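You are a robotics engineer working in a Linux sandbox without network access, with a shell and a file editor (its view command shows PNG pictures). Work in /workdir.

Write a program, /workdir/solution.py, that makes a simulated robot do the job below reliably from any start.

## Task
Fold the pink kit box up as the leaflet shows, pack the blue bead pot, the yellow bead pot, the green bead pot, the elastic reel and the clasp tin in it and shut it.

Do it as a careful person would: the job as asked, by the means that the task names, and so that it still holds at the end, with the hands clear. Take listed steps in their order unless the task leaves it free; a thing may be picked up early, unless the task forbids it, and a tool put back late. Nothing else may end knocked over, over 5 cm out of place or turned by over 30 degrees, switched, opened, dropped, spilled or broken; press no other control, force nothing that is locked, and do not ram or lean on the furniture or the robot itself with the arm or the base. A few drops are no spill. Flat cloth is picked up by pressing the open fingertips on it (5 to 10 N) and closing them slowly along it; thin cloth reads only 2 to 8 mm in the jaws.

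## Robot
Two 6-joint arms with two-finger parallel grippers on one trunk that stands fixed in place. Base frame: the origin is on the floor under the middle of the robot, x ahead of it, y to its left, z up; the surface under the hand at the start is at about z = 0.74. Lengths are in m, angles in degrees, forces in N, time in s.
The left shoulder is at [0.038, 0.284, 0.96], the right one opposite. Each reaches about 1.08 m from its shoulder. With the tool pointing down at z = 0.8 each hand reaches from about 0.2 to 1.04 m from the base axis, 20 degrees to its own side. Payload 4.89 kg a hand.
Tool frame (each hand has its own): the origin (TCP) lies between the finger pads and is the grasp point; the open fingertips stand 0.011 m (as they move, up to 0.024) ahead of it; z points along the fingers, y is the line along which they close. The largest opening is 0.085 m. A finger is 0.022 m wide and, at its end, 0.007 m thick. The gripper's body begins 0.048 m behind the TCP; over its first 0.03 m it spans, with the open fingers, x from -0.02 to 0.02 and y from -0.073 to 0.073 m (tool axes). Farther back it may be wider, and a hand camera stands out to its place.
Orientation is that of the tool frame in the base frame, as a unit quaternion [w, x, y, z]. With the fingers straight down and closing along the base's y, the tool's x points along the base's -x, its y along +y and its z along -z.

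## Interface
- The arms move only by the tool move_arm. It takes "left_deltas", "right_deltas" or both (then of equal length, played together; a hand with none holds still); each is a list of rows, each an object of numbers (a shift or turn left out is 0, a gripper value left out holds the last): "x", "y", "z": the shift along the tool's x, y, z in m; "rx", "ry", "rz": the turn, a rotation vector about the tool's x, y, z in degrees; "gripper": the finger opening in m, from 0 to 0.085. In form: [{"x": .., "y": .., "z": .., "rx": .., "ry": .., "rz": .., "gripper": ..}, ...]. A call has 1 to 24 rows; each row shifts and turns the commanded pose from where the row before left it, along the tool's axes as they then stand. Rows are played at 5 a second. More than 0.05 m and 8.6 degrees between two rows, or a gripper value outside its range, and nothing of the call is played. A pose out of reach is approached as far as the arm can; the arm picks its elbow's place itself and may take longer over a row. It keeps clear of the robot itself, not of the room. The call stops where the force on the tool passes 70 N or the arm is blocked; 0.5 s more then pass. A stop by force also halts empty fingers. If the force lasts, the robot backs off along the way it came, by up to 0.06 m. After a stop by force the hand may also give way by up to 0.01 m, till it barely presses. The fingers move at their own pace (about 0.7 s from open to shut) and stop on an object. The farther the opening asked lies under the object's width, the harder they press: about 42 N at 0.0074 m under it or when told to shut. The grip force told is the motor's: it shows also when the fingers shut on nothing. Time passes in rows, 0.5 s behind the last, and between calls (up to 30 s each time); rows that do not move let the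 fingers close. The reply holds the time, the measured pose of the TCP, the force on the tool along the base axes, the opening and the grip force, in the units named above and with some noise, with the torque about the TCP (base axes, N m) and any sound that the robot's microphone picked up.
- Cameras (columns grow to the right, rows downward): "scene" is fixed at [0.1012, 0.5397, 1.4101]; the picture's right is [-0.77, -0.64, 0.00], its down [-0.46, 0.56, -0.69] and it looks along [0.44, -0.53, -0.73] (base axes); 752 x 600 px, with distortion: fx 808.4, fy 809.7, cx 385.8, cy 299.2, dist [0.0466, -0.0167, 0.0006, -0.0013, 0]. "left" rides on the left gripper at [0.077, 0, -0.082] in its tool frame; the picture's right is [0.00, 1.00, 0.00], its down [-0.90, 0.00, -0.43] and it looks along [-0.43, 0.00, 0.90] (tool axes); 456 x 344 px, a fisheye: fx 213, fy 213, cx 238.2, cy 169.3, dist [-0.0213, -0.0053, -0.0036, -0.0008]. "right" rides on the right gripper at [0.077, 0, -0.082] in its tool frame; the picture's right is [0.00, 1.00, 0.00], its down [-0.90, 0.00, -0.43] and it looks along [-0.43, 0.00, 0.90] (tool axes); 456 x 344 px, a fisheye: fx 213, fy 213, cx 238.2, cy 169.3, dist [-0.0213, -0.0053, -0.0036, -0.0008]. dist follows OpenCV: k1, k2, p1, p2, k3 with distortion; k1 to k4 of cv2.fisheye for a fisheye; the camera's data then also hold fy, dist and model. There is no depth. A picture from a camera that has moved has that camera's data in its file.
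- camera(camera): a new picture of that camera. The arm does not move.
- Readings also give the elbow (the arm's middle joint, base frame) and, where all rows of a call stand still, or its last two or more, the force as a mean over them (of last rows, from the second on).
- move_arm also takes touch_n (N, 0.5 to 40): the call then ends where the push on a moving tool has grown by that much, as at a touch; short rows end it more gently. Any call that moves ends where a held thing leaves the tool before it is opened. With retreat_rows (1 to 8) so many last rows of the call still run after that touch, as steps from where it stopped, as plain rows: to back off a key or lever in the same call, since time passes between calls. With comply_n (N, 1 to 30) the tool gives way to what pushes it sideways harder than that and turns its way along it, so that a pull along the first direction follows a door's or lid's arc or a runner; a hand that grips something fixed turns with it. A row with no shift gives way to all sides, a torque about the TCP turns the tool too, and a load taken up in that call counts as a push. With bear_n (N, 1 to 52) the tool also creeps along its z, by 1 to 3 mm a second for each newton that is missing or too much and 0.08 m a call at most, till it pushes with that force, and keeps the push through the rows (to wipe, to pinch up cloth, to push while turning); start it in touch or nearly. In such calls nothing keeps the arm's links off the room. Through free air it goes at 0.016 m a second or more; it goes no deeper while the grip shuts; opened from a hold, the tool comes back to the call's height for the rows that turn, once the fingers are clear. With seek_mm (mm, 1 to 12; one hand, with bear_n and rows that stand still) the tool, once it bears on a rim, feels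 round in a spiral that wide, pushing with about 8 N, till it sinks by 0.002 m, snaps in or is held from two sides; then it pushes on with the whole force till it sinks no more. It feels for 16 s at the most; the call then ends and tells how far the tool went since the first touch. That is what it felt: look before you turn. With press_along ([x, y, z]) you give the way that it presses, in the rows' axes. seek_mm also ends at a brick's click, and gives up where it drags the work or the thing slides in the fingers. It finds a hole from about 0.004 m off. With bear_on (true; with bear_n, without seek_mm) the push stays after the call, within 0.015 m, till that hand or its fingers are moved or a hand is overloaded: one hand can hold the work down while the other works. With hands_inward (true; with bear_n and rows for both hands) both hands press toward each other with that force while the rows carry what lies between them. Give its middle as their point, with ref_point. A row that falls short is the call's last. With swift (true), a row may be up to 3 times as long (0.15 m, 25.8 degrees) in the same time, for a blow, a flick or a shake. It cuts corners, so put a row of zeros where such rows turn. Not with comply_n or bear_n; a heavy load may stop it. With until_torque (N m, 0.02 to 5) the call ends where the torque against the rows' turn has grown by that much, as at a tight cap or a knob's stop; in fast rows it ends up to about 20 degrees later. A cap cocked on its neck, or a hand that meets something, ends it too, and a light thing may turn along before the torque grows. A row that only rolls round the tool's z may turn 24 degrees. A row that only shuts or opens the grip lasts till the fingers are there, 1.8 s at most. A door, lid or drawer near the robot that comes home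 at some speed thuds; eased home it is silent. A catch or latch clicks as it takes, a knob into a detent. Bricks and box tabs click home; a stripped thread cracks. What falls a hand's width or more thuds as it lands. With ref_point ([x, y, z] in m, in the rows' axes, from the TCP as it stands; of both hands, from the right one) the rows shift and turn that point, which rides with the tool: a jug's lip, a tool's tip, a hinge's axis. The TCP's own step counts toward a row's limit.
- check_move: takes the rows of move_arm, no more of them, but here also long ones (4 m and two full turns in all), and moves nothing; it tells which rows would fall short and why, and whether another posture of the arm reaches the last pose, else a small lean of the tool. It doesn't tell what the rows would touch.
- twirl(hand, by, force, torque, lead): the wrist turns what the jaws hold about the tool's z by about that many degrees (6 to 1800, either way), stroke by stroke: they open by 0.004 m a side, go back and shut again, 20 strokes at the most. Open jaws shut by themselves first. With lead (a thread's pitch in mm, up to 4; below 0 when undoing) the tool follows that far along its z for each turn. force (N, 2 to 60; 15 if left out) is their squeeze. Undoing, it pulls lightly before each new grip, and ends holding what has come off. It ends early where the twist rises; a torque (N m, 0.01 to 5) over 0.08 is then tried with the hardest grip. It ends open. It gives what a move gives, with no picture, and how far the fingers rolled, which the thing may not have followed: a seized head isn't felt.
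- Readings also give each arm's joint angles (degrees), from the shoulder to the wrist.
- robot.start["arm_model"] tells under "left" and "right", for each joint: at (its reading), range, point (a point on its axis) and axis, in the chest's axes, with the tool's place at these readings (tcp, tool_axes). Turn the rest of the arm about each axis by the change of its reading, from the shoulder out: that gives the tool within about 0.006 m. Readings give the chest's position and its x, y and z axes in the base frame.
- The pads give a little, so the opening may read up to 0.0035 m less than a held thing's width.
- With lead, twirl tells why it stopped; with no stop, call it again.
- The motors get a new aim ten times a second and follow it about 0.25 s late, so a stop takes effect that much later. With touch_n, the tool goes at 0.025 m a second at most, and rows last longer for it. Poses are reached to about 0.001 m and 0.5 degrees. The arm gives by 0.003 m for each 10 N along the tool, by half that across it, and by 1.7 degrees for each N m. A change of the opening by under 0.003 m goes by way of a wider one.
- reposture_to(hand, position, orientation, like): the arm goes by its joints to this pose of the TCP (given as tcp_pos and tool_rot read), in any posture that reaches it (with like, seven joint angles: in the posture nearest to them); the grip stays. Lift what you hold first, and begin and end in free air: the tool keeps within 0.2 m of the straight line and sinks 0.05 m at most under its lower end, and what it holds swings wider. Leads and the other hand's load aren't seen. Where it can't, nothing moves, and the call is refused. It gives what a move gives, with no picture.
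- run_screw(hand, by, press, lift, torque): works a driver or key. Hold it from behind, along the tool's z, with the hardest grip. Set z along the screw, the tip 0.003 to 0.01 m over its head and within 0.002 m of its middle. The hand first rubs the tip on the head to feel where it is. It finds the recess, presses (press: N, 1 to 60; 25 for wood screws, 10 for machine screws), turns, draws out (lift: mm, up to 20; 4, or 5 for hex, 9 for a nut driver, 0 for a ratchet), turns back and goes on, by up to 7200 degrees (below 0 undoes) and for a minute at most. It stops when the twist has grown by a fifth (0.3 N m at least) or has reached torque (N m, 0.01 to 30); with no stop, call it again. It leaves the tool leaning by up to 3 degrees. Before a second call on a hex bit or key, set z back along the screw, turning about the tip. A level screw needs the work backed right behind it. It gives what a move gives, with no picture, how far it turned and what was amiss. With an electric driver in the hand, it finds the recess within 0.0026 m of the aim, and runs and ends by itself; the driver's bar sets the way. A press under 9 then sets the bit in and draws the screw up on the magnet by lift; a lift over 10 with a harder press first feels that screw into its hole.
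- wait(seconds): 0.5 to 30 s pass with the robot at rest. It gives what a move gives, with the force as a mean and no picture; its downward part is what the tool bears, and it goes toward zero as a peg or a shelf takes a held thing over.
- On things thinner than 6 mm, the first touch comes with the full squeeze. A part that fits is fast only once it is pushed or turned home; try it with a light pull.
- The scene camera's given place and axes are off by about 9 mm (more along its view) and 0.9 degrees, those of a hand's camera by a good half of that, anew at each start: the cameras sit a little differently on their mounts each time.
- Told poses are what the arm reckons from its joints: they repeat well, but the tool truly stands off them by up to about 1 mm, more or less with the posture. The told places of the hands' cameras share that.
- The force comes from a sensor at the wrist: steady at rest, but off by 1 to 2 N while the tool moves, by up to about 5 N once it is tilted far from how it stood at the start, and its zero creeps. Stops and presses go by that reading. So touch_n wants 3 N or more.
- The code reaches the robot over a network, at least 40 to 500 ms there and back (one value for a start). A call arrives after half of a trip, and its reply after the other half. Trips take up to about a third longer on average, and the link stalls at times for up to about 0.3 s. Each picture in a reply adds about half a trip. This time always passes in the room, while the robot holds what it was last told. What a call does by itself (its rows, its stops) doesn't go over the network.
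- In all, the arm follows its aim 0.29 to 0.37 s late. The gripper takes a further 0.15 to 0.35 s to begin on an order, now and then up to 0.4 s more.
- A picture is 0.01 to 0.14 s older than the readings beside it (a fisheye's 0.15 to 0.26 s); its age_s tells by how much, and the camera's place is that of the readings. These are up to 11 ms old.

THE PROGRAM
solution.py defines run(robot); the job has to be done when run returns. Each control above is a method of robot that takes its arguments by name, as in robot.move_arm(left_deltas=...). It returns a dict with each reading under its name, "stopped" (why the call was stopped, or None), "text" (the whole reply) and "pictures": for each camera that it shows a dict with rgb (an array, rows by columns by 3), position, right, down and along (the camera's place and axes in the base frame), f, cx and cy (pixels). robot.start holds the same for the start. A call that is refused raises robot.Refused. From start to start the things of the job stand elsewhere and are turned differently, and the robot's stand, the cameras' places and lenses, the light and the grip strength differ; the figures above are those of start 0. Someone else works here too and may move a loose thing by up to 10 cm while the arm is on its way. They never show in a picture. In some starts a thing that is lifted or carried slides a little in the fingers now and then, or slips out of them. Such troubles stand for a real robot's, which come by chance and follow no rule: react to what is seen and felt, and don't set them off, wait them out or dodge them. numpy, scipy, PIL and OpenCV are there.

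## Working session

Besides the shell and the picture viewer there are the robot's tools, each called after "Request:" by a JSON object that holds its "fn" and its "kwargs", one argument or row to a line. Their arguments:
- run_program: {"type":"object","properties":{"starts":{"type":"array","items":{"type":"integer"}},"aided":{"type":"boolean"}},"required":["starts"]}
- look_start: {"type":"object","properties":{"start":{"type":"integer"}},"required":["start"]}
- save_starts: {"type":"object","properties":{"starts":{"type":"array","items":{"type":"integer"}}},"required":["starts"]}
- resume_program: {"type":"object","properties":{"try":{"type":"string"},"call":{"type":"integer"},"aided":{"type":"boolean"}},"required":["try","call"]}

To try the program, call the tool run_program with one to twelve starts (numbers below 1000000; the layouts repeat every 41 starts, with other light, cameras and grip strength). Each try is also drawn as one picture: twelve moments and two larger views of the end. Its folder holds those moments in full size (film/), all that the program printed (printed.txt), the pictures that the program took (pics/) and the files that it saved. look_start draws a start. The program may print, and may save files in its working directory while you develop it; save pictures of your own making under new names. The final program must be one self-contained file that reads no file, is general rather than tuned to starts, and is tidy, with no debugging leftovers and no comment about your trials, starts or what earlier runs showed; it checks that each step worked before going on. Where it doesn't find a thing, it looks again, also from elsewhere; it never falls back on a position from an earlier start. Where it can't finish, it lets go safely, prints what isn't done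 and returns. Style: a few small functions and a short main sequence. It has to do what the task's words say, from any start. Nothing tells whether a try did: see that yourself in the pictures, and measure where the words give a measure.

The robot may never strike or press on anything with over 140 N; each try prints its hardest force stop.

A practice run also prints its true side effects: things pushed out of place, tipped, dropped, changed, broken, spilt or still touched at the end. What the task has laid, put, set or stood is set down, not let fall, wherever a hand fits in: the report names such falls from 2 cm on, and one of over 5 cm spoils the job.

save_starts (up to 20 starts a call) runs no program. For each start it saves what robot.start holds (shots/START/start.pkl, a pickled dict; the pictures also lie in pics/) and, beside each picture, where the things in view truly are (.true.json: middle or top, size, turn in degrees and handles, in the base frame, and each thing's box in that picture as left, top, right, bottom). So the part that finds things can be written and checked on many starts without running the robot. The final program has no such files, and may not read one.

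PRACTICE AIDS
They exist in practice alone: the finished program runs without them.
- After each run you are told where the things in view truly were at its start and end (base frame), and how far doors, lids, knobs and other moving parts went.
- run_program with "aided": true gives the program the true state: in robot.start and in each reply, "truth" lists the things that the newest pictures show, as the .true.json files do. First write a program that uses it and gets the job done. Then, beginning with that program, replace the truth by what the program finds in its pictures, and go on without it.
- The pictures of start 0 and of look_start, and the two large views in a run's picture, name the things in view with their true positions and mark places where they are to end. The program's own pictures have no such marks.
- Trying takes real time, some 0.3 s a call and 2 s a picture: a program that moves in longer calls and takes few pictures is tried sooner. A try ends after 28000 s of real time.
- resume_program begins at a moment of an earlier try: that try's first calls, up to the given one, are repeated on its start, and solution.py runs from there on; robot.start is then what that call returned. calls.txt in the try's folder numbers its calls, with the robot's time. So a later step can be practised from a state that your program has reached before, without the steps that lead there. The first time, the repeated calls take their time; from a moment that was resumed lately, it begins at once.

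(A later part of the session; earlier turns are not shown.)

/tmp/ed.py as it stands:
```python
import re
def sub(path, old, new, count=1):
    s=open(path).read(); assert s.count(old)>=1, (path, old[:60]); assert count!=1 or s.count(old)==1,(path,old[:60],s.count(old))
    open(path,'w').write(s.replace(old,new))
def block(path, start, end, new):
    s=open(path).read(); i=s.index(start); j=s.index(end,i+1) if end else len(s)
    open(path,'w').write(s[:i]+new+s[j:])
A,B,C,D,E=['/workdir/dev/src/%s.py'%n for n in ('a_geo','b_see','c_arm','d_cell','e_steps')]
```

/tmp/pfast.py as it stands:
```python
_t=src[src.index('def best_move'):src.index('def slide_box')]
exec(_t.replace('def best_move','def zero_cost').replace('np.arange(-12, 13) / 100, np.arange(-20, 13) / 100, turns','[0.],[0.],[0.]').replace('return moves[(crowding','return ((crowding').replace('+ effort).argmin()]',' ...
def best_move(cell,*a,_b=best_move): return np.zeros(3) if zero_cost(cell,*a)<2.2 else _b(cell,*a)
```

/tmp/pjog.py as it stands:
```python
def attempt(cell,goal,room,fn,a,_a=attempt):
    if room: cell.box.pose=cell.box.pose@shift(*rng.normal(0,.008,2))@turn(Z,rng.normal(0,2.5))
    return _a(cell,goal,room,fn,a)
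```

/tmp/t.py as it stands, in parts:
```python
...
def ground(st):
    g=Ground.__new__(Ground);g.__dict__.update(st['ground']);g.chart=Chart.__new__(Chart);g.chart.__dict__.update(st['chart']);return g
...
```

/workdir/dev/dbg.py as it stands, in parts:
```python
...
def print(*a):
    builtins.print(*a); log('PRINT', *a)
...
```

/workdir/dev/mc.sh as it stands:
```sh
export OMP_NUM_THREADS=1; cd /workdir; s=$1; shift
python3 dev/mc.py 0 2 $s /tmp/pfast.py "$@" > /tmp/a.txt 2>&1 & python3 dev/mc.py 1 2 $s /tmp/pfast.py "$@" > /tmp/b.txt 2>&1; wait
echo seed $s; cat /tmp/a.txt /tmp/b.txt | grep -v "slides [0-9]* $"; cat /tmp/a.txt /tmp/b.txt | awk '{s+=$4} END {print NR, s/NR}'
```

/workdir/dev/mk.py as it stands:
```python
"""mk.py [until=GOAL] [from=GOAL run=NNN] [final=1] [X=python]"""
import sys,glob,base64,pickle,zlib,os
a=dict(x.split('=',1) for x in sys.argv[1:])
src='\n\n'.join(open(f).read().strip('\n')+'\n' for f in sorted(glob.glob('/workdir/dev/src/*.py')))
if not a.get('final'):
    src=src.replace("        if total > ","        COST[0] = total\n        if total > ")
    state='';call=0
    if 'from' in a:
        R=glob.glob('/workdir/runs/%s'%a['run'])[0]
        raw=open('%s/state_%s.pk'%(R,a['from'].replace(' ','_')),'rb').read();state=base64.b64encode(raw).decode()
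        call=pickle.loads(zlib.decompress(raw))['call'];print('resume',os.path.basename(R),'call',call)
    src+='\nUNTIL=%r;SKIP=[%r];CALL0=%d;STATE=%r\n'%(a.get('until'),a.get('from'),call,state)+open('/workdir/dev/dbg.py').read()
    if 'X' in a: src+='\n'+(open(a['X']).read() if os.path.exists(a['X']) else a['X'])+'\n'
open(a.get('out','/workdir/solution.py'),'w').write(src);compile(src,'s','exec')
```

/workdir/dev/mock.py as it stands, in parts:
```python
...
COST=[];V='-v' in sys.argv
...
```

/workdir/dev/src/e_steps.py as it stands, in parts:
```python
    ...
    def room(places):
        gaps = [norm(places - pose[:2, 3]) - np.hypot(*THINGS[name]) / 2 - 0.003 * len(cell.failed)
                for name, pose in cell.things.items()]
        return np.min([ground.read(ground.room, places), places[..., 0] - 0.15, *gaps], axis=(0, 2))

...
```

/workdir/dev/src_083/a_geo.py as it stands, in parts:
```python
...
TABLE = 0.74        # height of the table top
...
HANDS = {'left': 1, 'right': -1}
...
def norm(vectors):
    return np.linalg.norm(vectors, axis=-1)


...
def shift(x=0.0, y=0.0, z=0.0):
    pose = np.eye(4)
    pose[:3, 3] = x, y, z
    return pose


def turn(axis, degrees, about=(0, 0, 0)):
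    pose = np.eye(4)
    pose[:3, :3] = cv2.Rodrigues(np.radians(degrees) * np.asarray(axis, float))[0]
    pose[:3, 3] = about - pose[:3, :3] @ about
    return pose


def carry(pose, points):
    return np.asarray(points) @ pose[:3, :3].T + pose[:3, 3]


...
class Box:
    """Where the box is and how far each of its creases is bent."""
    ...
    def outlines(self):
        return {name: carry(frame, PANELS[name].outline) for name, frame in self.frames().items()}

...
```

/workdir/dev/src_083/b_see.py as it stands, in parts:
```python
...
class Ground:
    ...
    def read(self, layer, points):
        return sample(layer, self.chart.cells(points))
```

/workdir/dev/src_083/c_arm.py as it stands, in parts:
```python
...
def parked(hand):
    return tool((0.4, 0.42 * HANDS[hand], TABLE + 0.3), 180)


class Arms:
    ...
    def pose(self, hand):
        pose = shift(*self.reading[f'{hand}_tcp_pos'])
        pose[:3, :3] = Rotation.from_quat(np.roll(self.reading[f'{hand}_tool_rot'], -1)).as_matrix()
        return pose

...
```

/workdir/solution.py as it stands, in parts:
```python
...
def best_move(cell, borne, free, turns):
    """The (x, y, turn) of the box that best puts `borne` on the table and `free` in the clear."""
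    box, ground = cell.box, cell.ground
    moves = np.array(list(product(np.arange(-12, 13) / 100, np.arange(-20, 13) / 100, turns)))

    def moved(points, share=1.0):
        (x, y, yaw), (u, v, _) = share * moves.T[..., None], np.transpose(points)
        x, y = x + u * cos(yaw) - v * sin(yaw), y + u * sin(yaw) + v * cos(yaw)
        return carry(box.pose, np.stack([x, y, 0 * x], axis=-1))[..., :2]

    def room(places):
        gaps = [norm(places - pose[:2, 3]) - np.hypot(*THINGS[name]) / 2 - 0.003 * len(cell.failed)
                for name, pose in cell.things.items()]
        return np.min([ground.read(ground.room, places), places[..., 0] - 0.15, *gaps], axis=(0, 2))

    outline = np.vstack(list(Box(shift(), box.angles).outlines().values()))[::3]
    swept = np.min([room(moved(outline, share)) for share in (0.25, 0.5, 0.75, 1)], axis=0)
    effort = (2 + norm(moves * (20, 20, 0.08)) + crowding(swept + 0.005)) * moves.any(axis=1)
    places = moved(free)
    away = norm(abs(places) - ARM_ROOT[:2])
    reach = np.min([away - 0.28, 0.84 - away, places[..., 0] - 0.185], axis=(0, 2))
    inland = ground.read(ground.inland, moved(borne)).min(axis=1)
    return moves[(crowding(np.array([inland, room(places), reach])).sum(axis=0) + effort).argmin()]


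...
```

```bash
cd /workdir && export OMP_NUM_THREADS=1; (for s in 3 4 5 6 7 8 9 10 11 12 13 14; do SRC=/workdir/dev/src_083 ONLY=287 python3 dev/mc.py 0 1 $s /tmp/pfast.py /tmp/pjog.py; done > /tmp/a.txt) & (for s in 3 4 5 6 7 8 9 10 11 12 13 14; do ONLY=287 python3 dev/mc.py 0 1 $s /tmp/pfast.py /tmp/pjog.py; done > /tmp/b.txt); wait; echo OLD; cat /tmp/a.txt; echo NEW; cat /tmp/b.txt; python3 dev/mk.py final=1 && cp solution.py dev/final_085.py && diff dev/final_083.py solution.py
```

```text
OLD
287 (0) slides 5 
287 (0) slides 4 
287 (0) slides 5 
287 (0) slides 4 
287 (0) slides 5 
287 (0) slides 5 
287 (0) slides 9 
287 (0) slides 5 
287 (0) slides 4 
287 (0) slides 5 
287 (0) slides 5 
287 (0) slides 4  [lid shut 1 63]
NEW
287 (0) slides 5 
287 (0) slides 4 
287 (0) slides 5 
287 (0) slides 4 
287 (0) slides 5 
287 (0) slides 5 
287 (0) slides 9 
287 (0) slides 5 
287 (0) slides 4 
287 (0) slides 5 
287 (0) slides 5 
287 (0) slides 4 
1009,1012c1009,1018
<     seen = measure(cell, {**angles, **dict(about)})
<     for name, angle in angles.items():
<         if abs(seen[name] - angle) > slack:
<             raise Trouble(f'the {name} rests at {seen[name]:.0f} degrees')
---
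>     def amiss():
>         return [f'the {name} rests at {cell.box.angles[name]:.0f} degrees'
>                 for name in angles if abs(cell.box.angles[name] - angles[name]) > slack]
> 
>     measure(cell, {**angles, **dict(about)})
>     if amiss():     # from higher up the cameras see more of the box
>         cell.lift(*HANDS, height=0.22)
>         cell.look(*HANDS, loose=list(angles))
>     if amiss():
>         raise Trouble(', '.join(amiss()))
1345c1351
<     yield 'lid shut', (floor, grid([0], (-0.16, 0.33))), shut, ()
---
>     yield 'lid shut', (floor, grid([0], (-0.16, 0.33, 0.45))), shut, ()
```

```bash
cd /workdir && cat > /tmp/pimp.py <<'EOF'
import copy,atexit,collections
STAT=collections.defaultdict(list)
NEXT={'front wall up':(roll_front,()),'flap in':(crease_back_wall,())}
def attempt(cell,goal,room,fn,a,_a=attempt):
    want=os.environ.get('GOALS')
    if room and (not want or goal in want):
        k=0
        for _ in range(150):
            c=copy.copy(cell);c.arms=copy.copy(cell.arms);c.arms.aim={h:parked(h) for h in HANDS};c.arms.gap=dict(cell.arms.gap);c.holder=None;c.failed=[];c.things=dict(cell.things)
            c.box=Box(cell.box.pose@shift(*rng.uniform(-.08,.08,2))@turn(Z,rng.uniform(-18,18)),cell.box.angles)
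            if not .5<zero_cost(c,*room,[0])<4: continue
            P=np.vstack(list(c.box.outlines().values()))
            if c.ground.read(c.ground.room,P[None]).min()<0 or any(norm(P[:,:2]-t[:2,3]).min()<.025 for t in c.things.values()): continue
            COST.clear()
            try:
                fn(c,*a)
                if goal in NEXT: NEXT[goal][0](c)
            except Trouble: pass
            STAT[goal].append((round(max(COST)),n,len(COST),*c.box.pose[:2,3].round(3).tolist(),round(np.degrees(np.arctan2(c.box.pose[1,0],c.box.pose[0,0])))));k+=1
            if k>=(2 if fn in(fold_up,fold_ear) and goal!='flap in' else 4 if fn in(fold_up,lift_front) else 12): break
        COST.clear()
    return _a(cell,goal,room,fn,a)
@atexit.register
def rep():
    for g,v in STAT.items(): print(g,len(v),'>200:',sum(x[0]>200 for x in v),'>60:',sum(x[0]>60 for x in v),[x for x in sorted(v)[::-1][:3] if x[0]>60])
EOF
time (bash dev/mc.sh 3 /tmp/pimp.py; GOALS="lid shut" SRC=/workdir/dev/src_083 bash dev/mc.sh 3 /tmp/pimp.py)
```

```text
Still running in the background as job /tmp/bash_jobs.1000/1831de1d9651 (pid 16621).
```

```bash
cat /tmp/bash_jobs.1000/1831de1d9651/std*
```

```text
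real	18m8.050s
user	32m38.436s
sys	2m22.264s
seed 3
right side up 56 >200: 0 >60: 0 []
left side up 59 >200: 0 >60: 0 []
right back ear in 58 >200: 0 >60: 0 []
left back ear in 60 >200: 0 >60: 0 []
right front ear in 56 >200: 0 >60: 0 []
left front ear in 60 >200: 0 >60: 0 []
front wall up 118 >200: 0 >60: 0 []
right wing in 53 >200: 1 >60: 2 [(1775, 267, 1, 0.456, 0.157, 130), (106, 267, 1, 0.467, 0.118, 131)]
left wing in 60 >200: 0 >60: 0 []
flap in 108 >200: 0 >60: 0 []
back wall up 266 >200: 0 >60: 0 []
lid shut 291 >200: 0 >60: 0 []
right side up 55 >200: 0 >60: 0 []
left side up 58 >200: 0 >60: 0 []
right back ear in 55 >200: 0 >60: 0 []
left back ear in 58 >200: 0 >60: 0 []
right front ear in 55 >200: 0 >60: 0 []
left front ear in 58 >200: 0 >60: 0 []
front wall up 116 >200: 0 >60: 1 [(61, 223, 2, 0.272, -0.061, -172)]
right wing in 56 >200: 0 >60: 0 []
left wing in 58 >200: 0 >60: 0 []
flap in 104 >200: 0 >60: 0 []
back wall up 302 >200: 0 >60: 0 []
lid shut 316 >200: 0 >60: 0 []
83 17.6024
seed 3
264 (18) slides 6  [front wall up 1 162]
lid shut 315 >200: 29 >60: 41 [(25322, 284, 1, 0.306, 0.141, 172), (25321, 284, 1, 0.299, 0.178, 165), (25321, 267, 1, 0.385, 0.168, 145)]
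lid shut 324 >200: 41 >60: 46 [(25321, 287, 1, 0.43, 0.144, 151), (25321, 287, 1, 0.385, 0.134, 157), (25321, 226, 1, 0.388, 0.156, 145)]
61 3.55738
```

```bash
cd /workdir && cat > /tmp/pw.py <<'EOF'
def attempt(cell,goal,room,fn,a,_a=attempt):
    global V
    if goal=='right wing in':
        V=True
        with contextlib.redirect_stdout(sys.__stdout__):
          ang=dict(cell.box.angles)
          for x,y,w in ((.456,.157,130),(.467,.118,131)):
            cell.box=Box(shift(x,y,TABLE)@turn(Z,w),ang);cell.arms.aim={h:parked(h) for h in HANDS};cell.holder=None
            print(zero_cost(cell,*room,[0]),carry(cell.box.pose,room[1]));fn(cell,*a)
        sys.exit()
    return _a(cell,goal,room,fn,a)
EOF
ONLY=267 python3 dev/mc.py 0 1 3 /tmp/pfast.py /tmp/pw.py
```

```text
3.4362898720967436 [[0.2  0.12 0.74]]
    left spin 0 | other tip [-3.26 24.13  0.63] lean [-17.  10.] yaw 88 | 1483.3
    WHY right wing in left spare [-20.  16.  32.] roll [10.  8.  8.] ob 18 key0 ball3 at [0.15 0.1  0.8 ] | other sp 74 ob 61 b5 | hh 33 2 16 9
0.6506126205390828 [[0.21 0.08 0.74]]
    left spin 0 | other tip [-3.26 24.13  0.63] lean [-17.  10.] yaw 88 | 110.2
    WHY right wing in left spare [-8. 29. 45.] roll [4. 4. 4.] ob 28 key0 ball3 at [0.15 0.06 0.8 ] | other sp 88 ob 61 b5 | hh 33 2 16 9
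```

```bash
cd /workdir && python3 - <<'EOF'
exec(open('/tmp/ed.py').read())
sub(E,'''    """The (x, y, turn) of the box that best puts `borne` on the table and `free` in the clear."""
    box, ground = cell.box, cell.ground
''','''    """The (x, y, turn) of the box that best puts `borne` on the table and `free` in the clear.

    The margins grow each time that the step goes wrong.
    """
    box, ground, margin = cell.box, cell.ground, 0.003 * len(cell.failed)
''')
sub(E,"/ 2 - 0.003 * len(cell.failed)\n","/ 2 - margin\n")
sub(E,"places[..., 0] - 0.185], axis=(0, 2))\n","places[..., 0] - 0.185], axis=(0, 2)) - 2 * margin\n")
EOF
cat > /tmp/pw.py <<'EOF'
def attempt(cell,goal,room,fn,a,_a=attempt):
    if goal=='right wing in':
        with contextlib.redirect_stdout(sys.__stdout__):
          ang=dict(cell.box.angles)
          for x,y,w in ((.456,.157,130),(.462,.157,130),(.466,.157,130),(.462,.118,131)):
            cell.box=Box(shift(x,y,TABLE)@turn(Z,w),ang);cell.arms.aim={h:parked(h) for h in HANDS};cell.holder=None
            COST.clear();print(_a(cell,goal,room,fn,a),np.round(COST))
        sys.exit()
    return _a(cell,goal,room,fn,a)
EOF
ONLY=267 python3 dev/mc.py 0 1 3 /tmp/pfast.py /tmp/pw.py; python3 dev/mk.py final=1 && cp solution.py dev/final_085.py && cp -r dev/src dev/src_085; awk 'length>120' solution.py | wc -l
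```

```text
right wing in: there is no room for the hands
True [1483.    2.    9.]
right wing in: there is no room for the hands
right wing in: there is no room for the hands
True [412. 413.   1.   4.]
True [176.]
right wing in: there is no room for the hands
right wing in: there is no room for the hands
True [318. 324.   1.   5.]
0
```

Request:
{"fn": "run_program", "kwargs": {
  "starts": [328,332,346,343,349,366,368,351,329,358,369,373]
}}

```text
start 328: the program ran to its end; ended at 881 s after 317 calls; force stops 0; side effects: none; picture: runs/085_start328/film.png
truly, at the start (base frame, m): pink kit box middle [0.415, 0.101, 0.741], turned 146.0 degrees; bead pot middle [0.607, 0.204, 0.748], turned -14.0 degrees; pink kit box inside top [0.414, 0.1, 0.743], turned 146.0 degrees; bead pot middle [0.581, 0.005, 0.748], turned -115.0 degrees; bead pot middle [0.568, -0.076, 0.748], turned 145.0 degrees; elastic reel middle [0.49, -0.17, 0.748], turned -113.0 degrees; clasp tin middle [0.523, -0.245, 0.748], turned -84.0 degrees; pink kit box inner wall middle [0.507, 0.236, 0.741], turned to 0.0 degrees (shut 90.0, open 0.0); orange t-shirt middle [0.487, 0.424, 0.77], its own corners (two of the hem, then the upper outer ends) [[0.505, 0.416, 0.745], [0.471, 0.475, 0.745], [0.449, 0.511, 0.749], [0.553, 0.351, 0.745]], the middle of its top edge [0.487, 0.539, 0.745], 24% lying open; pink kit box wall top middle [0.491, 0.213, 0.741], turned to -0.0 degrees (shut 90.0, open 0.0); pink kit box left front ear middle [0.559, 0.133, 0.741], turned to -0.0 degrees (shut 90.0, open 0.0); pink kit box front wall middle [0.475, 0.19, 0.741], turned to -0.0 degrees (shut 90.0, open 0.0); grey basket middle [0.48, 0.44, 0.76], turned -90.0 degrees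; leaflet middle [0.782, -0.011, 0.873], turned -100.0 degrees; pink kit box right front ear middle [0.391, 0.247, 0.741], turned to -0.0 degrees (shut 90.0, open 0.0); pink kit box left back ear middle [0.439, -0.043, 0.741], turned to 0.0 degrees (shut 90.0, open 0.0)
truly, at the end (base frame, m): orange t-shirt middle [0.487, 0.424, 0.77], its own corners (two of the hem, then the upper outer ends) [[0.505, 0.416, 0.745], [0.471, 0.475, 0.745], [0.449, 0.511, 0.749], [0.553, 0.351, 0.745]], the middle of its top edge [0.487, 0.539, 0.745], 24% lying open; grey basket middle [0.48, 0.44, 0.76], turned -90.0 degrees; pink kit box wall top middle [0.484, 0.196, 0.792], turned to 82.4 degrees (shut 90.0, open 0.0); pink kit box front wall middle [0.484, 0.199, 0.767], turned to 89.5 degrees (shut 90.0, open 0.0); pink kit box inner wall middle [0.483, 0.192, 0.768], turned to 96.7 degrees (shut 90.0, open 0.0); pink kit box lid flap middle [0.482, 0.188, 0.77], turned to 86.7 degrees (shut 90.0, open 0.0); pink kit box right lid wing middle [0.397, 0.13, 0.771], turned to 91.2 degrees (shut 90.0, open 0.0); pink kit box right side middle [0.393, 0.135, 0.767], turned to 89.8 degrees (shut 90.0, open 0.0); pink kit box lid middle [0.466, 0.112, 0.791], turned to 93.0 degrees (shut 90.0, open 0.0)
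truly, parts that move: pink kit box inner wall turns from 90 (shut) to 0 (open) degrees: 0 at the start, 0 to 99.9 on the way, 96.7 at the end; pink kit box wall top turns from 90 (shut) to 0 (open) degrees: -0 at the start, -0 to 93.2 on the way, 82.4 at the end; pink kit box left front ear turns from 90 (shut) to 0 (open) degrees: -0 at the start, -39.8 to 169.1 on the way, 89.6 at the end; pink kit box front wall turns from 90 (shut) to 0 (open) degrees: -0 at the start, -0.1 to 90.5 on the way, 89.5 at the end; pink kit box right front ear turns from 90 (shut) to 0 (open) degrees: -0 at the start, -43 to 168.9 on the way, 89.6 at the end; pink kit box left back ear turns from 90 (shut) to 0 (open) degrees: 0 at the start, -39.8 to 169.8 on the way, 89.7 at the end; pink kit box left lid wing turns from 90 (shut) to 0 (open) degrees: 0 at the start, 0 to 151.3 on the way, 90.4 at the end; pink kit box right side turns from 90 (shut) to 0 (open) degrees: -0 at the start, -0 to 150.2 on the way, 89.8 at the end
The box is packed and shut.

start 332: the program ran to its end; ended at 728 s after 306 calls; force stops 0; side effects: none; picture: runs/085_start332/film.png
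truly, at the start (base frame, m): pink kit box middle [0.616, 0.07, 0.741], turned 111.0 degrees; bead pot middle [0.941, 0.058, 0.748], turned -154.0 degrees; pink kit box inside top [0.615, 0.069, 0.743], turned 111.0 degrees; bead pot middle [0.794, -0.042, 0.748], turned -111.0 degrees; bead pot middle [0.734, -0.108, 0.748], turned 148.0 degrees; elastic reel middle [0.589, -0.137, 0.748], turned -143.0 degrees; clasp tin middle [0.58, -0.227, 0.748], turned -7.0 degrees; leaflet middle [0.839, -0.254, 0.873], turned -124.0 degrees; pink kit box right front ear middle [0.68, 0.203, 0.741], turned to -0.0 degrees (shut 90.0, open 0.0); pink kit box right side middle [0.58, 0.164, 0.741], turned to -0.0 degrees (shut 90.0, open 0.0); pink kit box front wall middle [0.716, 0.108, 0.741], turned to -0.0 degrees (shut 90.0, open 0.0); pink kit box wall top middle [0.742, 0.118, 0.741], turned to -0.0 degrees (shut 90.0, open 0.0); pink kit box inner wall middle [0.768, 0.128, 0.741], turned to 0.0 degrees (shut 90.0, open 0.0); pink kit box right back ear middle [0.481, 0.126, 0.741], turned to 0.0 degrees (shut 90.0, open 0.0); pink kit box back wall middle [0.517, 0.031, 0.741], turned to -0.0 degrees (shut 90.0, open 0.0); pink kit box left front ear middle [0.753, 0.014, 0.741], turned to -0.0 degrees (shut 90.0, open 0.0)
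truly, at the end (base frame, m): pink kit box right lid wing middle [0.582, 0.151, 0.773], turned to 90.0 degrees (shut 90.0, open 0.0); pink kit box right side middle [0.583, 0.157, 0.767], turned to 89.7 degrees (shut 90.0, open 0.0)
truly, parts that move: pink kit box right front ear turns from 90 (shut) to 0 (open) degrees: -0 at the start, -27.9 to 172 on the way, 89.6 at the end; pink kit box right side turns from 90 (shut) to 0 (open) degrees: -0 at the start, -0 to 146.1 on the way, 89.7 at the end; pink kit box front wall turns from 90 (shut) to 0 (open) degrees: -0 at the start, -0 to 90.6 on the way, 89.5 at the end; pink kit box wall top turns from 90 (shut) to 0 (open) degrees: -0 at the start, -0 to 97.8 on the way, 82.4 at the end; pink kit box inner wall turns from 90 (shut) to 0 (open) degrees: 0 at the start, 0 to 99.6 on the way, 96.7 at the end; pink kit box right back ear turns from 90 (shut) to 0 (open) degrees: 0 at the start, -27.8 to 172 on the way, 89.9 at the end; pink kit box back wall turns from 90 (shut) to 0 (open) degrees: -0 at the start, -0.2 to 36.5 on the way, 36.5 at the end; pink kit box left front ear turns from 90 (shut) to 0 (open) degrees: -0 at the start, -28.6 to 167.7 on the way, 89.6 at the end
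clasp tin packed: the fingers missed the clasp tin
The box is packed and shut.

start 346: the program ran to its end; ended at 798 s after 347 calls; force stops 0; side effects: none; picture: runs/085_start346/film.png
truly, at the start (base frame, m): pink kit box middle [0.342, -0.01, 0.741], turned -173.0 degrees; bead pot middle [0.525, -0.236, 0.748], turned -165.0 degrees; pink kit box inside top [0.342, -0.011, 0.743], turned -173.0 degrees; bead pot middle [0.532, 0.145, 0.748], turned 112.0 degrees; bead pot middle [0.527, -0.065, 0.748], turned 3.0 degrees; elastic reel middle [0.531, 0.03, 0.748], turned -44.0 degrees; clasp tin middle [0.574, -0.308, 0.748], turned 70.0 degrees; pink kit box left lid wing middle [0.458, -0.208, 0.741], turned to 0.0 degrees (shut 90.0, open 0.0); leaflet middle [0.725, -0.032, 0.873], turned -80.0 degrees; pink kit box lid flap middle [0.379, -0.312, 0.741], turned to 0.0 degrees (shut 90.0, open 0.0); pink kit box left front ear middle [0.429, 0.109, 0.741], turned to -0.0 degrees (shut 90.0, open 0.0); orange t-shirt middle [0.437, 0.374, 0.77], its own corners (two of the hem, then the upper outer ends) [[0.455, 0.366, 0.745], [0.421, 0.425, 0.745], [0.399, 0.461, 0.749], [0.503, 0.301, 0.745]], the middle of its top edge [0.437, 0.489, 0.745], 24% lying open; pink kit box left back ear middle [0.456, -0.103, 0.741], turned to 0.0 degrees (shut 90.0, open 0.0); pink kit box lid middle [0.367, -0.216, 0.741], turned to 0.0 degrees (shut 90.0, open 0.0); pink kit box left side middle [0.443, 0.003, 0.741], turned to -0.0 degrees (shut 90.0, open 0.0); pink kit box inner wall middle [0.322, 0.152, 0.741], turned to 0.0 degrees (shut 90.0, open 0.0)
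truly, at the end (base frame, m): pink kit box middle [0.337, 0.091, 0.741], turned -172.0 degrees; pink kit box inside top [0.337, 0.089, 0.743], turned -172.0 degrees; orange t-shirt middle [0.437, 0.374, 0.77], its own corners (two of the hem, then the upper outer ends) [[0.455, 0.366, 0.745], [0.421, 0.425, 0.745], [0.399, 0.461, 0.749], [0.503, 0.301, 0.745]], the middle of its top edge [0.437, 0.489, 0.745], 24% lying open; grey basket middle [0.43, 0.39, 0.76], turned -90.0 degrees; pink kit box wall top middle [0.325, 0.169, 0.792], turned to 81.6 degrees (shut 90.0, open 0.0); pink kit box front wall middle [0.325, 0.172, 0.767], turned to 89.5 degrees (shut 90.0, open 0.0); pink kit box inner wall middle [0.326, 0.165, 0.768], turned to 97.5 degrees (shut 90.0, open 0.0); pink kit box lid flap middle [0.327, 0.161, 0.77], turned to 87.0 degrees (shut 90.0, open 0.0); pink kit box right front ear middle [0.279, 0.162, 0.767], turned to 89.6 degrees (shut 90.0, open 0.0); pink kit box left lid wing middle [0.408, 0.097, 0.772], turned to 90.9 degrees (shut 90.0, open 0.0); pink kit box left side middle [0.413, 0.102, 0.767], turned to 89.7 degrees (shut 90.0, open 0.0); pink kit box lid middle [0.338, 0.084, 0.791], turned to 92.7 degrees (shut 90.0, open 0.0)
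truly, parts that move: pink kit box left lid wing turns from 90 (shut) to 0 (open) degrees: 0 at the start, 0 to 152.1 on the way, 90.9 at the end; pink kit box lid flap turns from 90 (shut) to 0 (open) degrees: 0 at the start, 0 to 144.8 on the way, 87 at the end; pink kit box left front ear turns from 90 (shut) to 0 (open) degrees: -0 at the start, -41.3 to 166.2 on the way, 89.6 at the end; pink kit box left back ear turns from 90 (shut) to 0 (open) degrees: 0 at the start, -41.3 to 169.5 on the way, 89.4 at the end; pink kit box lid turns from 90 (shut) to 0 (open) degrees: 0 at the start, -0.1 to 92.7 on the way, 92.7 at the end; pink kit box left side turns from 90 (shut) to 0 (open) degrees: -0 at the start, -0 to 149.8 on the way, 89.7 at the end; pink kit box inner wall turns from 90 (shut) to 0 (open) degrees: 0 at the start, 0 to 106.2 on the way, 97.5 at the end; pink kit box wall top turns from 90 (shut) to 0 (open) degrees: -0 at the start, -0 to 97.2 on the way, 81.6 at the end
yellow bead pot packed: the fingers missed the yellow bead pot
The box is packed and shut.

start 343: the program ran to its end; ended at 779 s after 295 calls; force stops 0; side effects: none; picture: runs/085_start343/film.png
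truly, at the start (base frame, m): pink kit box middle [0.41, 0.131, 0.741], turned -170.0 degrees; bead pot middle [0.579, 0.194, 0.748], turned -147.0 degrees; pink kit box inside top [0.41, 0.129, 0.743], turned -170.0 degrees; bead pot middle [0.619, 0.126, 0.748], turned -122.0 degrees; bead pot middle [0.611, 0.057, 0.748], turned -142.0 degrees; elastic reel middle [0.62, -0.052, 0.748], turned 122.0 degrees; clasp tin middle [0.563, -0.2, 0.748], turned 106.0 degrees; pink kit box lid flap middle [0.463, -0.169, 0.741], turned to 0.0 degrees (shut 90.0, open 0.0); pink kit box left lid wing middle [0.536, -0.061, 0.741], turned to 0.0 degrees (shut 90.0, open 0.0); pink kit box lid middle [0.446, -0.074, 0.741], turned to 0.0 degrees (shut 90.0, open 0.0); leaflet middle [0.784, 0.066, 0.873], turned -89.0 degrees; pink kit box left front ear middle [0.491, 0.254, 0.741], turned to -0.0 degrees (shut 90.0, open 0.0); orange t-shirt middle [0.487, 0.474, 0.77], its own corners (two of the hem, then the upper outer ends) [[0.505, 0.466, 0.745], [0.471, 0.525, 0.745], [0.449, 0.561, 0.749], [0.553, 0.401, 0.745]], the middle of its top edge [0.487, 0.589, 0.745], 24% lying open; pink kit box right lid wing middle [0.356, -0.093, 0.741], turned to 0.0 degrees (shut 90.0, open 0.0); pink kit box left side middle [0.51, 0.149, 0.741], turned to -0.0 degrees (shut 90.0, open 0.0); grey basket middle [0.48, 0.49, 0.76], turned -90.0 degrees
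truly, at the end (base frame, m): pink kit box middle [0.413, 0.079, 0.741], turned -167.0 degrees; orange t-shirt middle [0.487, 0.474, 0.77], its own corners (two of the hem, then the upper outer ends) [[0.505, 0.466, 0.745], [0.471, 0.525, 0.745], [0.449, 0.561, 0.749], [0.553, 0.401, 0.745]], the middle of its top edge [0.487, 0.589, 0.745], 24% lying open; grey basket middle [0.48, 0.49, 0.76], turned -90.0 degrees; pink kit box wall top middle [0.395, 0.155, 0.792], turned to 82.2 degrees (shut 90.0, open 0.0); pink kit box front wall middle [0.395, 0.159, 0.767], turned to 89.5 degrees (shut 90.0, open 0.0); pink kit box inner wall middle [0.396, 0.152, 0.768], turned to 96.9 degrees (shut 90.0, open 0.0); pink kit box lid flap middle [0.397, 0.147, 0.77], turned to 86.7 degrees (shut 90.0, open 0.0); pink kit box lid middle [0.415, 0.072, 0.791], turned to 93.0 degrees (shut 90.0, open 0.0); pink kit box left side middle [0.488, 0.096, 0.767], turned to 89.7 degrees (shut 90.0, open 0.0)
truly, parts that move: pink kit box lid flap turns from 90 (shut) to 0 (open) degrees: 0 at the start, 0 to 140.4 on the way, 86.7 at the end; pink kit box left lid wing turns from 90 (shut) to 0 (open) degrees: 0 at the start, 0 to 151.8 on the way, 90.7 at the end; pink kit box lid turns from 90 (shut) to 0 (open) degrees: 0 at the start, -0.4 to 93 on the way, 93 at the end; pink kit box left front ear turns from 90 (shut) to 0 (open) degrees: -0 at the start, -30.4 to 167.2 on the way, 89.6 at the end; pink kit box right lid wing turns from 90 (shut) to 0 (open) degrees: 0 at the start, 0 to 149.4 on the way, 89.2 at the end; pink kit box left side turns from 90 (shut) to 0 (open) degrees: -0 at the start, -0 to 147.3 on the way, 89.7 at the end; pink kit box inner wall turns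 from 90 (shut) to 0 (open) degrees: 0 at the start, 0 to 99.1 on the way, 96.9 at the end; pink kit box wall top turns from 90 (shut) to 0 (open) degrees: -0 at the start, -0 to 96.5 on the way, 82.2 at the end
The box is packed and shut.

start 349: the program ran to its end; ended at 746 s after 331 calls; force stops 0; side effects: none; picture: runs/085_start349/film.png
truly, at the start (base frame, m): pink kit box middle [0.419, 0.199, 0.741], turned 156.0 degrees; bead pot middle [0.591, 0.299, 0.748], turned -67.0 degrees; pink kit box inside top [0.419, 0.198, 0.743], turned 156.0 degrees; bead pot middle [0.603, 0.146, 0.748], turned 123.0 degrees; bead pot middle [0.688, -0.118, 0.748], turned -16.0 degrees; elastic reel middle [0.595, 0.061, 0.748], turned -142.0 degrees; clasp tin middle [0.499, -0.111, 0.748], turned -156.0 degrees; pink kit box left front ear middle [0.556, 0.255, 0.741], turned to -0.0 degrees (shut 90.0, open 0.0); pink kit box wall top middle [0.475, 0.322, 0.741], turned to -0.0 degrees (shut 90.0, open 0.0); pink kit box front wall middle [0.464, 0.296, 0.741], turned to -0.0 degrees (shut 90.0, open 0.0); pink kit box inner wall middle [0.487, 0.348, 0.741], turned to 0.0 degrees (shut 90.0, open 0.0); pink kit box left side middle [0.512, 0.157, 0.741], turned to -0.0 degrees (shut 90.0, open 0.0); leaflet middle [0.764, 0.186, 0.873], turned -95.0 degrees; pink kit box right front ear middle [0.371, 0.339, 0.741], turned to -0.0 degrees (shut 90.0, open 0.0); pink kit box right side middle [0.327, 0.241, 0.741], turned to -0.0 degrees (shut 90.0, open 0.0); orange t-shirt middle [0.487, 0.524, 0.77], its own corners (two of the hem, then the upper outer ends) [[0.505, 0.516, 0.745], [0.471, 0.575, 0.745], [0.449, 0.611, 0.749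], [0.553, 0.451, 0.745]], the middle of its top edge [0.487, 0.639, 0.745], 24% lying open
truly, at the end (base frame, m): pink kit box middle [0.442, 0.208, 0.741], turned 166.0 degrees; pink kit box wall top middle [0.461, 0.284, 0.792], turned to 81.9 degrees (shut 90.0, open 0.0); orange t-shirt middle [0.487, 0.524, 0.77], its own corners (two of the hem, then the upper outer ends) [[0.505, 0.516, 0.745], [0.471, 0.575, 0.745], [0.449, 0.611, 0.749], [0.553, 0.451, 0.745]], the middle of its top edge [0.487, 0.639, 0.745], 24% lying open; pink kit box front wall middle [0.462, 0.287, 0.767], turned to 89.5 degrees (shut 90.0, open 0.0); pink kit box lid flap middle [0.459, 0.276, 0.77], turned to 87.0 degrees (shut 90.0, open 0.0); pink kit box inner wall middle [0.46, 0.28, 0.768], turned to 97.2 degrees (shut 90.0, open 0.0); grey basket middle [0.48, 0.54, 0.76], turned -90.0 degrees; pink kit box lid middle [0.44, 0.201, 0.791], turned to 92.7 degrees (shut 90.0, open 0.0); pink kit box right lid wing middle [0.371, 0.221, 0.772], turned to 90.4 degrees (shut 90.0, open 0.0); pink kit box right side middle [0.368, 0.226, 0.767], turned to 89.7 degrees (shut 90.0, open 0.0); pink kit box left side middle [0.516, 0.189, 0.767], turned to 89.8 degrees (shut 90.0, open 0.0); pink kit box back wall middle [0.422, 0.127, 0.767], turned to 87.5 degrees (shut 90.0, open 0.0)
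truly, parts that move: pink kit box left front ear turns from 90 (shut) to 0 (open) degrees: -0 at the start, -42.2 to 167.7 on the way, 89.6 at the end; pink kit box wall top turns from 90 (shut) to 0 (open) degrees: -0 at the start, -0 to 96.3 on the way, 81.9 at the end; pink kit box front wall turns from 90 (shut) to 0 (open) degrees: -0 at the start, -0.2 to 90.7 on the way, 89.5 at the end; pink kit box inner wall turns from 90 (shut) to 0 (open) degrees: 0 at the start, 0 to 100.1 on the way, 97.2 at the end; pink kit box left side turns from 90 (shut) to 0 (open) degrees: -0 at the start, -0 to 150.1 on the way, 89.8 at the end; pink kit box right front ear turns from 90 (shut) to 0 (open) degrees: -0 at the start, -33.6 to 169.4 on the way, 89.6 at the end; pink kit box right side turns from 90 (shut) to 0 (open) degrees: -0 at the start, -0 to 148 on the way, 89.7 at the end; pink kit box left lid wing turns from 90 (shut) to 0 (open) degrees: 0 at the start, 0 to 153.5 on the way, 91.8 at the end
inner wall rolled over: stopped in row 4 (left hand): the held thing left the tool; the commanded pose is now the measured one
The box is packed and shut.

start 366: the program ran to its end; ended at 764 s after 351 calls; force stops 0; side effects: none; picture: runs/085_start366/film.png
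truly, at the start (base frame, m): pink kit box middle [0.317, 0.017, 0.741], turned 171.0 degrees; bead pot middle [0.499, 0.154, 0.748], turned 159.0 degrees; pink kit box inside top [0.317, 0.015, 0.743], turned 171.0 degrees; bead pot middle [0.557, 0.226, 0.748], turned -174.0 degrees; bead pot middle [0.514, 0.069, 0.748], turned -38.0 degrees; elastic reel middle [0.511, -0.061, 0.748], turned -81.0 degrees; clasp tin middle [0.479, -0.172, 0.748], turned 8.0 degrees; leaflet middle [0.71, 0.037, 0.873], turned -90.0 degrees; pink kit box left lid wing middle [0.375, -0.206, 0.741], turned to 0.0 degrees (shut 90.0, open 0.0); pink kit box left back ear middle [0.401, -0.104, 0.741], turned to 0.0 degrees (shut 90.0, open 0.0); orange t-shirt middle [0.437, 0.474, 0.77], its own corners (two of the hem, then the upper outer ends) [[0.455, 0.466, 0.745], [0.421, 0.525, 0.745], [0.399, 0.561, 0.749], [0.503, 0.401, 0.745]], the middle of its top edge [0.437, 0.589, 0.745], 24% lying open; pink kit box left front ear middle [0.434, 0.108, 0.741], turned to -0.0 degrees (shut 90.0, open 0.0); pink kit box left side middle [0.418, 0.001, 0.741], turned to -0.0 degrees (shut 90.0, open 0.0); grey basket middle [0.43, 0.49, 0.76], turned -90.0 degrees; pink kit box lid middle [0.285, -0.189, 0.741], turned to -0.0 degrees (shut 90.0, open 0.0); pink kit box lid flap middle [0.271, -0.285, 0.741], turned to -0.0 degrees (shut 90.0, open 0.0)
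truly, at the end (base frame, m): pink kit box inside top [0.366, 0.191, 0.743], turned 178.0 degrees; orange t-shirt middle [0.437, 0.474, 0.77], its own corners (two of the hem, then the upper outer ends) [[0.455, 0.466, 0.745], [0.421, 0.525, 0.745], [0.399, 0.561, 0.749], [0.503, 0.401, 0.745]], the middle of its top edge [0.437, 0.589, 0.745], 24% lying open; pink kit box wall top middle [0.369, 0.271, 0.792], turned to 83.0 degrees (shut 90.0, open 0.0); grey basket middle [0.43, 0.49, 0.76], turned -90.0 degrees; pink kit box front wall middle [0.369, 0.275, 0.767], turned to 89.5 degrees (shut 90.0, open 0.0); pink kit box lid flap middle [0.368, 0.263, 0.771], turned to 87.0 degrees (shut 90.0, open 0.0); pink kit box inner wall middle [0.369, 0.268, 0.768], turned to 96.1 degrees (shut 90.0, open 0.0); pink kit box lid middle [0.366, 0.186, 0.791], turned to 92.7 degrees (shut 90.0, open 0.0); pink kit box left lid wing middle [0.437, 0.187, 0.772], turned to 92.8 degrees (shut 90.0, open 0.0); pink kit box left side middle [0.443, 0.191, 0.767], turned to 89.8 degrees (shut 90.0, open 0.0); pink kit box right lid wing middle [0.294, 0.191, 0.772], turned to 90.5 degrees (shut 90.0, open 0.0); pink kit box right side middle [0.29, 0.195, 0.767], turned to 89.7 degrees (shut 90.0, open 0.0); pink kit box back wall middle [0.364, 0.11, 0.767], turned to 87.5 degrees (shut 90.0, open 0.0)
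truly, parts that move: pink kit box left lid wing turns from 90 (shut) to 0 (open) degrees: 0 at the start, 0 to 155.2 on the way, 92.8 at the end; pink kit box left back ear turns from 90 (shut) to 0 (open) degrees: 0 at the start, -44.4 to 170.1 on the way, 89.4 at the end; pink kit box left front ear turns from 90 (shut) to 0 (open) degrees: -0 at the start, -44.5 to 169 on the way, 89.6 at the end; pink kit box left side turns from 90 (shut) to 0 (open) degrees: -0 at the start, -0 to 150.7 on the way, 89.8 at the end; pink kit box lid turns from 90 (shut) to 0 (open) degrees: -0 at the start, -0.9 to 92.7 on the way, 92.7 at the end; pink kit box lid flap turns from 90 (shut) to 0 (open) degrees: -0 at the start, -0 to 145.4 on the way, 87 at the end; pink kit box front wall turns from 90 (shut) to 0 (open) degrees: -0 at the start, -0.2 to 90.5 on the way, 89.5 at the end; pink kit box wall top turns from 90 (shut) to 0 (open) degrees: -0 at the start, -0 to 97.6 on the way, 83 at the end
The box is packed and shut.

start 368: the program ran to its end; ended at 785 s after 311 calls; force stops 0; side effects: none; picture: runs/085_start368/film.png
truly, at the start (base frame, m): pink kit box middle [0.329, -0.018, 0.741], turned 179.0 degrees; bead pot middle [0.568, 0.009, 0.748], turned 100.0 degrees; pink kit box inside top [0.329, -0.02, 0.743], turned 179.0 degrees; bead pot middle [0.523, 0.141, 0.748], turned -68.0 degrees; bead pot middle [0.562, 0.233, 0.748], turned -25.0 degrees; elastic reel middle [0.533, -0.111, 0.748], turned -174.0 degrees; clasp tin middle [0.527, -0.239, 0.748], turned 26.0 degrees; leaflet middle [0.727, 0.039, 0.873], turned -94.0 degrees; pink kit box left front ear middle [0.432, 0.087, 0.741], turned to -0.0 degrees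 (shut 90.0, open 0.0); orange t-shirt middle [0.437, 0.424, 0.77], its own corners (two of the hem, then the upper outer ends) [[0.455, 0.416, 0.745], [0.421, 0.475, 0.745], [0.399, 0.511, 0.749], [0.503, 0.351, 0.745]], the middle of its top edge [0.437, 0.539, 0.745], 24% lying open; pink kit box inner wall middle [0.332, 0.145, 0.741], turned to 0.0 degrees (shut 90.0, open 0.0); pink kit box left lid wing middle [0.417, -0.231, 0.741], turned to 0.0 degrees (shut 90.0, open 0.0); pink kit box left back ear middle [0.429, -0.126, 0.741], turned to 0.0 degrees (shut 90.0, open 0.0); pink kit box wall top middle [0.331, 0.117, 0.741], turned to -0.0 degrees (shut 90.0, open 0.0); grey basket middle [0.43, 0.44, 0.76], turned -90.0 degrees; pink kit box front wall middle [0.331, 0.088, 0.741], turned to -0.0 degrees (shut 90.0, open 0.0)
truly, at the end (base frame, m): pink kit box inside top [0.392, 0.048, 0.743], turned 179.0 degrees; orange t-shirt middle [0.437, 0.424, 0.77], its own corners (two of the hem, then the upper outer ends) [[0.455, 0.416, 0.745], [0.421, 0.475, 0.745], [0.399, 0.511, 0.749], [0.503, 0.351, 0.745]], the middle of its top edge [0.437, 0.539, 0.745], 24% lying open; grey basket middle [0.43, 0.44, 0.76], turned -90.0 degrees; pink kit box wall top middle [0.393, 0.128, 0.792], turned to 82.2 degrees (shut 90.0, open 0.0); pink kit box front wall middle [0.393, 0.132, 0.767], turned to 89.5 degrees (shut 90.0, open 0.0); pink kit box lid flap middle [0.393, 0.12, 0.773], turned to 87.7 degrees (shut 90.0, open 0.0); pink kit box inner wall middle [0.393, 0.124, 0.768], turned to 96.9 degrees (shut 90.0, open 0.0)
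truly, parts that move: pink kit box left front ear turns from 90 (shut) to 0 (open) degrees: -0 at the start, -39.6 to 169.2 on the way, 89.6 at the end; pink kit box inner wall turns from 90 (shut) to 0 (open) degrees: 0 at the start, 0 to 100.2 on the way, 96.9 at the end; pink kit box left lid wing turns from 90 (shut) to 0 (open) degrees: 0 at the start, 0 to 157.6 on the way, 94.3 at the end; pink kit box left back ear turns from 90 (shut) to 0 (open) degrees: 0 at the start, -39.6 to 170.7 on the way, 89.4 at the end; pink kit box wall top turns from 90 (shut) to 0 (open) degrees: -0 at the start, -0 to 97.4 on the way, 82.2 at the end; pink kit box front wall turns from 90 (shut) to 0 (open) degrees: -0 at the start, -0.2 to 90.5 on the way, 89.5 at the end; pink kit box lid turns from 90 (shut) to 0 (open) degrees: 0 at the start, 0 to 92 on the way, 92 at the end; pink kit box lid flap turns from 90 (shut) to 0 (open) degrees: -0 at the start, -0 to 146.2 on the way, 87.7 at the end
The box is packed and shut.

start 351: the program ran to its end; ended at 843 s after 310 calls; force stops 0; side effects: none; picture: runs/085_start351/film.png
truly, at the start (base frame, m): pink kit box middle [0.456, -0.121, 0.741], turned -165.0 degrees; bead pot middle [0.682, 0.007, 0.748], turned 10.0 degrees; pink kit box inside top [0.457, -0.122, 0.743], turned -165.0 degrees; bead pot middle [0.6, 0.145, 0.748], turned -36.0 degrees; bead pot middle [0.625, -0.067, 0.748], turned 169.0 degrees; elastic reel middle [0.669, -0.164, 0.748], turned 153.0 degrees; clasp tin middle [0.665, -0.266, 0.748], turned 59.0 degrees; orange t-shirt middle [0.537, 0.324, 0.77], its own corners (two of the hem, then the upper outer ends) [[0.555, 0.317, 0.745], [0.521, 0.375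, 0.745], [0.499, 0.411, 0.749], [0.603, 0.251, 0.745]], the middle of its top edge [0.537, 0.439, 0.745], 24% lying open; pink kit box left front ear middle [0.527, 0.009, 0.741], turned to -0.0 degrees (shut 90.0, open 0.0); pink kit box lid flap middle [0.534, -0.416, 0.741], turned to 0.0 degrees (shut 90.0, open 0.0); pink kit box left lid wing middle [0.598, -0.302, 0.741], turned to 0.0 degrees (shut 90.0, open 0.0); pink kit box lid middle [0.509, -0.322, 0.741], turned to 0.0 degrees (shut 90.0, open 0.0); grey basket middle [0.53, 0.34, 0.76], turned -90.0 degrees; pink kit box right lid wing middle [0.422, -0.348, 0.741], turned to 0.0 degrees (shut 90.0, open 0.0); pink kit box left back ear middle [0.581, -0.198, 0.741], turned to 0.0 degrees (shut 90.0, open 0.0); pink kit box back wall middle [0.483, -0.224, 0.741], turned to -0.0 degrees (shut 90.0, open 0.0)
truly, at the end (base frame, m): pink kit box middle [0.431, -0.133, 0.741], turned -168.0 degrees; orange t-shirt middle [0.537, 0.324, 0.77], its own corners (two of the hem, then the upper outer ends) [[0.555, 0.317, 0.745], [0.521, 0.375, 0.745], [0.499, 0.411, 0.749], [0.603, 0.251, 0.745]], the middle of its top edge [0.537, 0.439, 0.745], 24% lying open; grey basket middle [0.53, 0.34, 0.76], turned -90.0 degrees; pink kit box right back ear middle [0.4, -0.219, 0.767], turned to 89.4 degrees (shut 90.0, open 0.0); pink kit box back wall middle [0.448, -0.213, 0.767], turned to 87.4 degrees (shut 90.0, open 0.0); pink kit box lid middle [0.432, -0.14, 0.793], turned to 91.3 degrees (shut 90.0, open 0.0); pink kit box right lid wing middle [0.361, -0.151, 0.774], turned to 88.7 degrees (shut 90.0, open 0.0); pink kit box right side middle [0.356, -0.149, 0.767], turned to 89.6 degrees (shut 90.0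, open 0.0); pink kit box left lid wing middle [0.502, -0.121, 0.774], turned to 89.9 degrees (shut 90.0, open 0.0); pink kit box left side middle [0.506, -0.116, 0.767], turned to 89.6 degrees (shut 90.0, open 0.0)
truly, parts that move: pink kit box left front ear turns from 90 (shut) to 0 (open) degrees: -0 at the start, -28 to 168.7 on the way, 89.6 at the end; pink kit box lid flap turns from 90 (shut) to 0 (open) degrees: 0 at the start, 0 to 145.3 on the way, 88.2 at the end; pink kit box left lid wing turns from 90 (shut) to 0 (open) degrees: 0 at the start, 0 to 150.4 on the way, 89.9 at the end; pink kit box lid turns from 90 (shut) to 0 (open) degrees: 0 at the start, -0.1 to 91.3 on the way, 91.3 at the end; pink kit box right lid wing turns from 90 (shut) to 0 (open) degrees: 0 at the start, 0 to 148.7 on the way, 88.7 at the end; pink kit box left back ear turns from 90 (shut) to 0 (open) degrees: 0 at the start, -27.9 to 165.3 on the way, 89.4 at the end; pink kit box back wall turns from 90 (shut) to 0 (open) degrees: -0 at the start, -0.2 to 87.4 on the way, 87.4 at the end; pink kit box inner wall turns from 90 (shut) to 0 (open) degrees: 0 at the start, 0 to 105.3 on the way, 97.7 at the end
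elastic reel packed: the fingers missed the elastic reel
lid shut: the box does not look as it should
The box is packed and shut.

start 329: the program ran to its end; ended at 683 s after 309 calls; force stops 0; side effects: none; picture: runs/085_start329/film.png
truly, at the start (base frame, m): pink kit box middle [0.341, 0.008, 0.741], turned -180.0 degrees; bead pot middle [0.466, 0.201, 0.748], turned -145.0 degrees; pink kit box inside top [0.341, 0.007, 0.743], turned -180.0 degrees; bead pot middle [0.553, 0.154, 0.748], turned -145.0 degrees; bead pot middle [0.556, -0.136, 0.748], turned 127.0 degrees; elastic reel middle [0.523, -0.021, 0.748], turned -111.0 degrees; clasp tin middle [0.534, -0.231, 0.748], turned -153.0 degrees; orange t-shirt middle [0.437, 0.424, 0.77], its own corners (two of the hem, then the upper outer ends) [[0.455, 0.416, 0.745], [0.421, 0.475, 0.745], [0.399, 0.511, 0.749], [0.503, 0.351, 0.745]], the middle of its top edge [0.437, 0.539, 0.745], 24% lying open; leaflet middle [0.714, -0.027, 0.873], turned -87.0 degrees; grey basket middle [0.43, 0.44, 0.76], turned -90.0 degrees; pink kit box left front ear middle [0.443, 0.116, 0.741], turned to -0.0 degrees (shut 90.0, open 0.0); pink kit box left lid wing middle [0.433, -0.203, 0.741], turned to 0.0 degrees (shut 90.0, open 0.0); pink kit box inner wall middle [0.341, 0.172, 0.741], turned to 0.0 degrees (shut 90.0, open 0.0); pink kit box left back ear middle [0.443, -0.098, 0.741], turned to 0.0 degrees (shut 90.0, open 0.0); pink kit box wall top middle [0.341, 0.144, 0.741], turned to -0.0 degrees (shut 90.0, open 0.0); pink kit box front wall middle [0.341, 0.115, 0.741], turned to -0.0 degrees (shut 90.0, open 0.0)
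truly, at the end (base frame, m): pink kit box middle [0.366, 0.068, 0.741], turned -179.0 degrees; pink kit box inside top [0.366, 0.067, 0.743], turned -179.0 degrees; orange t-shirt middle [0.437, 0.424, 0.77], its own corners (two of the hem, then the upper outer ends) [[0.455, 0.416, 0.745], [0.421, 0.475, 0.745], [0.399, 0.511, 0.749], [0.503, 0.351, 0.745]], the middle of its top edge [0.437, 0.539, 0.745], 24% lying open; grey basket middle [0.43, 0.44, 0.76], turned -90.0 degrees; pink kit box wall top middle [0.365, 0.147, 0.792], turned to 81.9 degrees (shut 90.0, open 0.0); pink kit box front wall middle [0.365, 0.15, 0.767], turned to 89.5 degrees (shut 90.0, open 0.0); pink kit box inner wall middle [0.365, 0.143, 0.768], turned to 97.2 degrees (shut 90.0, open 0.0); pink kit box lid flap middle [0.365, 0.138, 0.769], turned to 86.6 degrees (shut 90.0, open 0.0)
truly, parts that move: pink kit box left front ear turns from 90 (shut) to 0 (open) degrees: -0 at the start, -47.2 to 168.5 on the way, 89.6 at the end; pink kit box left lid wing turns from 90 (shut) to 0 (open) degrees: 0 at the start, 0 to 151.7 on the way, 90.6 at the end; pink kit box inner wall turns from 90 (shut) to 0 (open) degrees: 0 at the start, 0 to 99.7 on the way, 97.2 at the end; pink kit box left back ear turns from 90 (shut) to 0 (open) degrees: 0 at the start, -47.2 to 169.4 on the way, 89.4 at the end; pink kit box wall top turns from 90 (shut) to 0 (open) degrees: -0 at the start, -0 to 97.3 on the way, 81.9 at the end; pink kit box front wall turns from 90 (shut) to 0 (open) degrees: -0 at the start, -0.2 to 90.5 on the way, 89.5 at the end; pink kit box lid turns from 90 (shut) to 0 (open) degrees: 0 at the start, -1.3 to 93.1 on the way, 93.1 at the end; pink kit box lid flap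 turns from 90 (shut) to 0 (open) degrees: 0 at the start, 0 to 143.5 on the way, 86.6 at the end
The box is packed and shut.

start 358: the program ran to its end; ended at 730 s after 294 calls; force stops 0; side effects: none; picture: runs/085_start358/film.png
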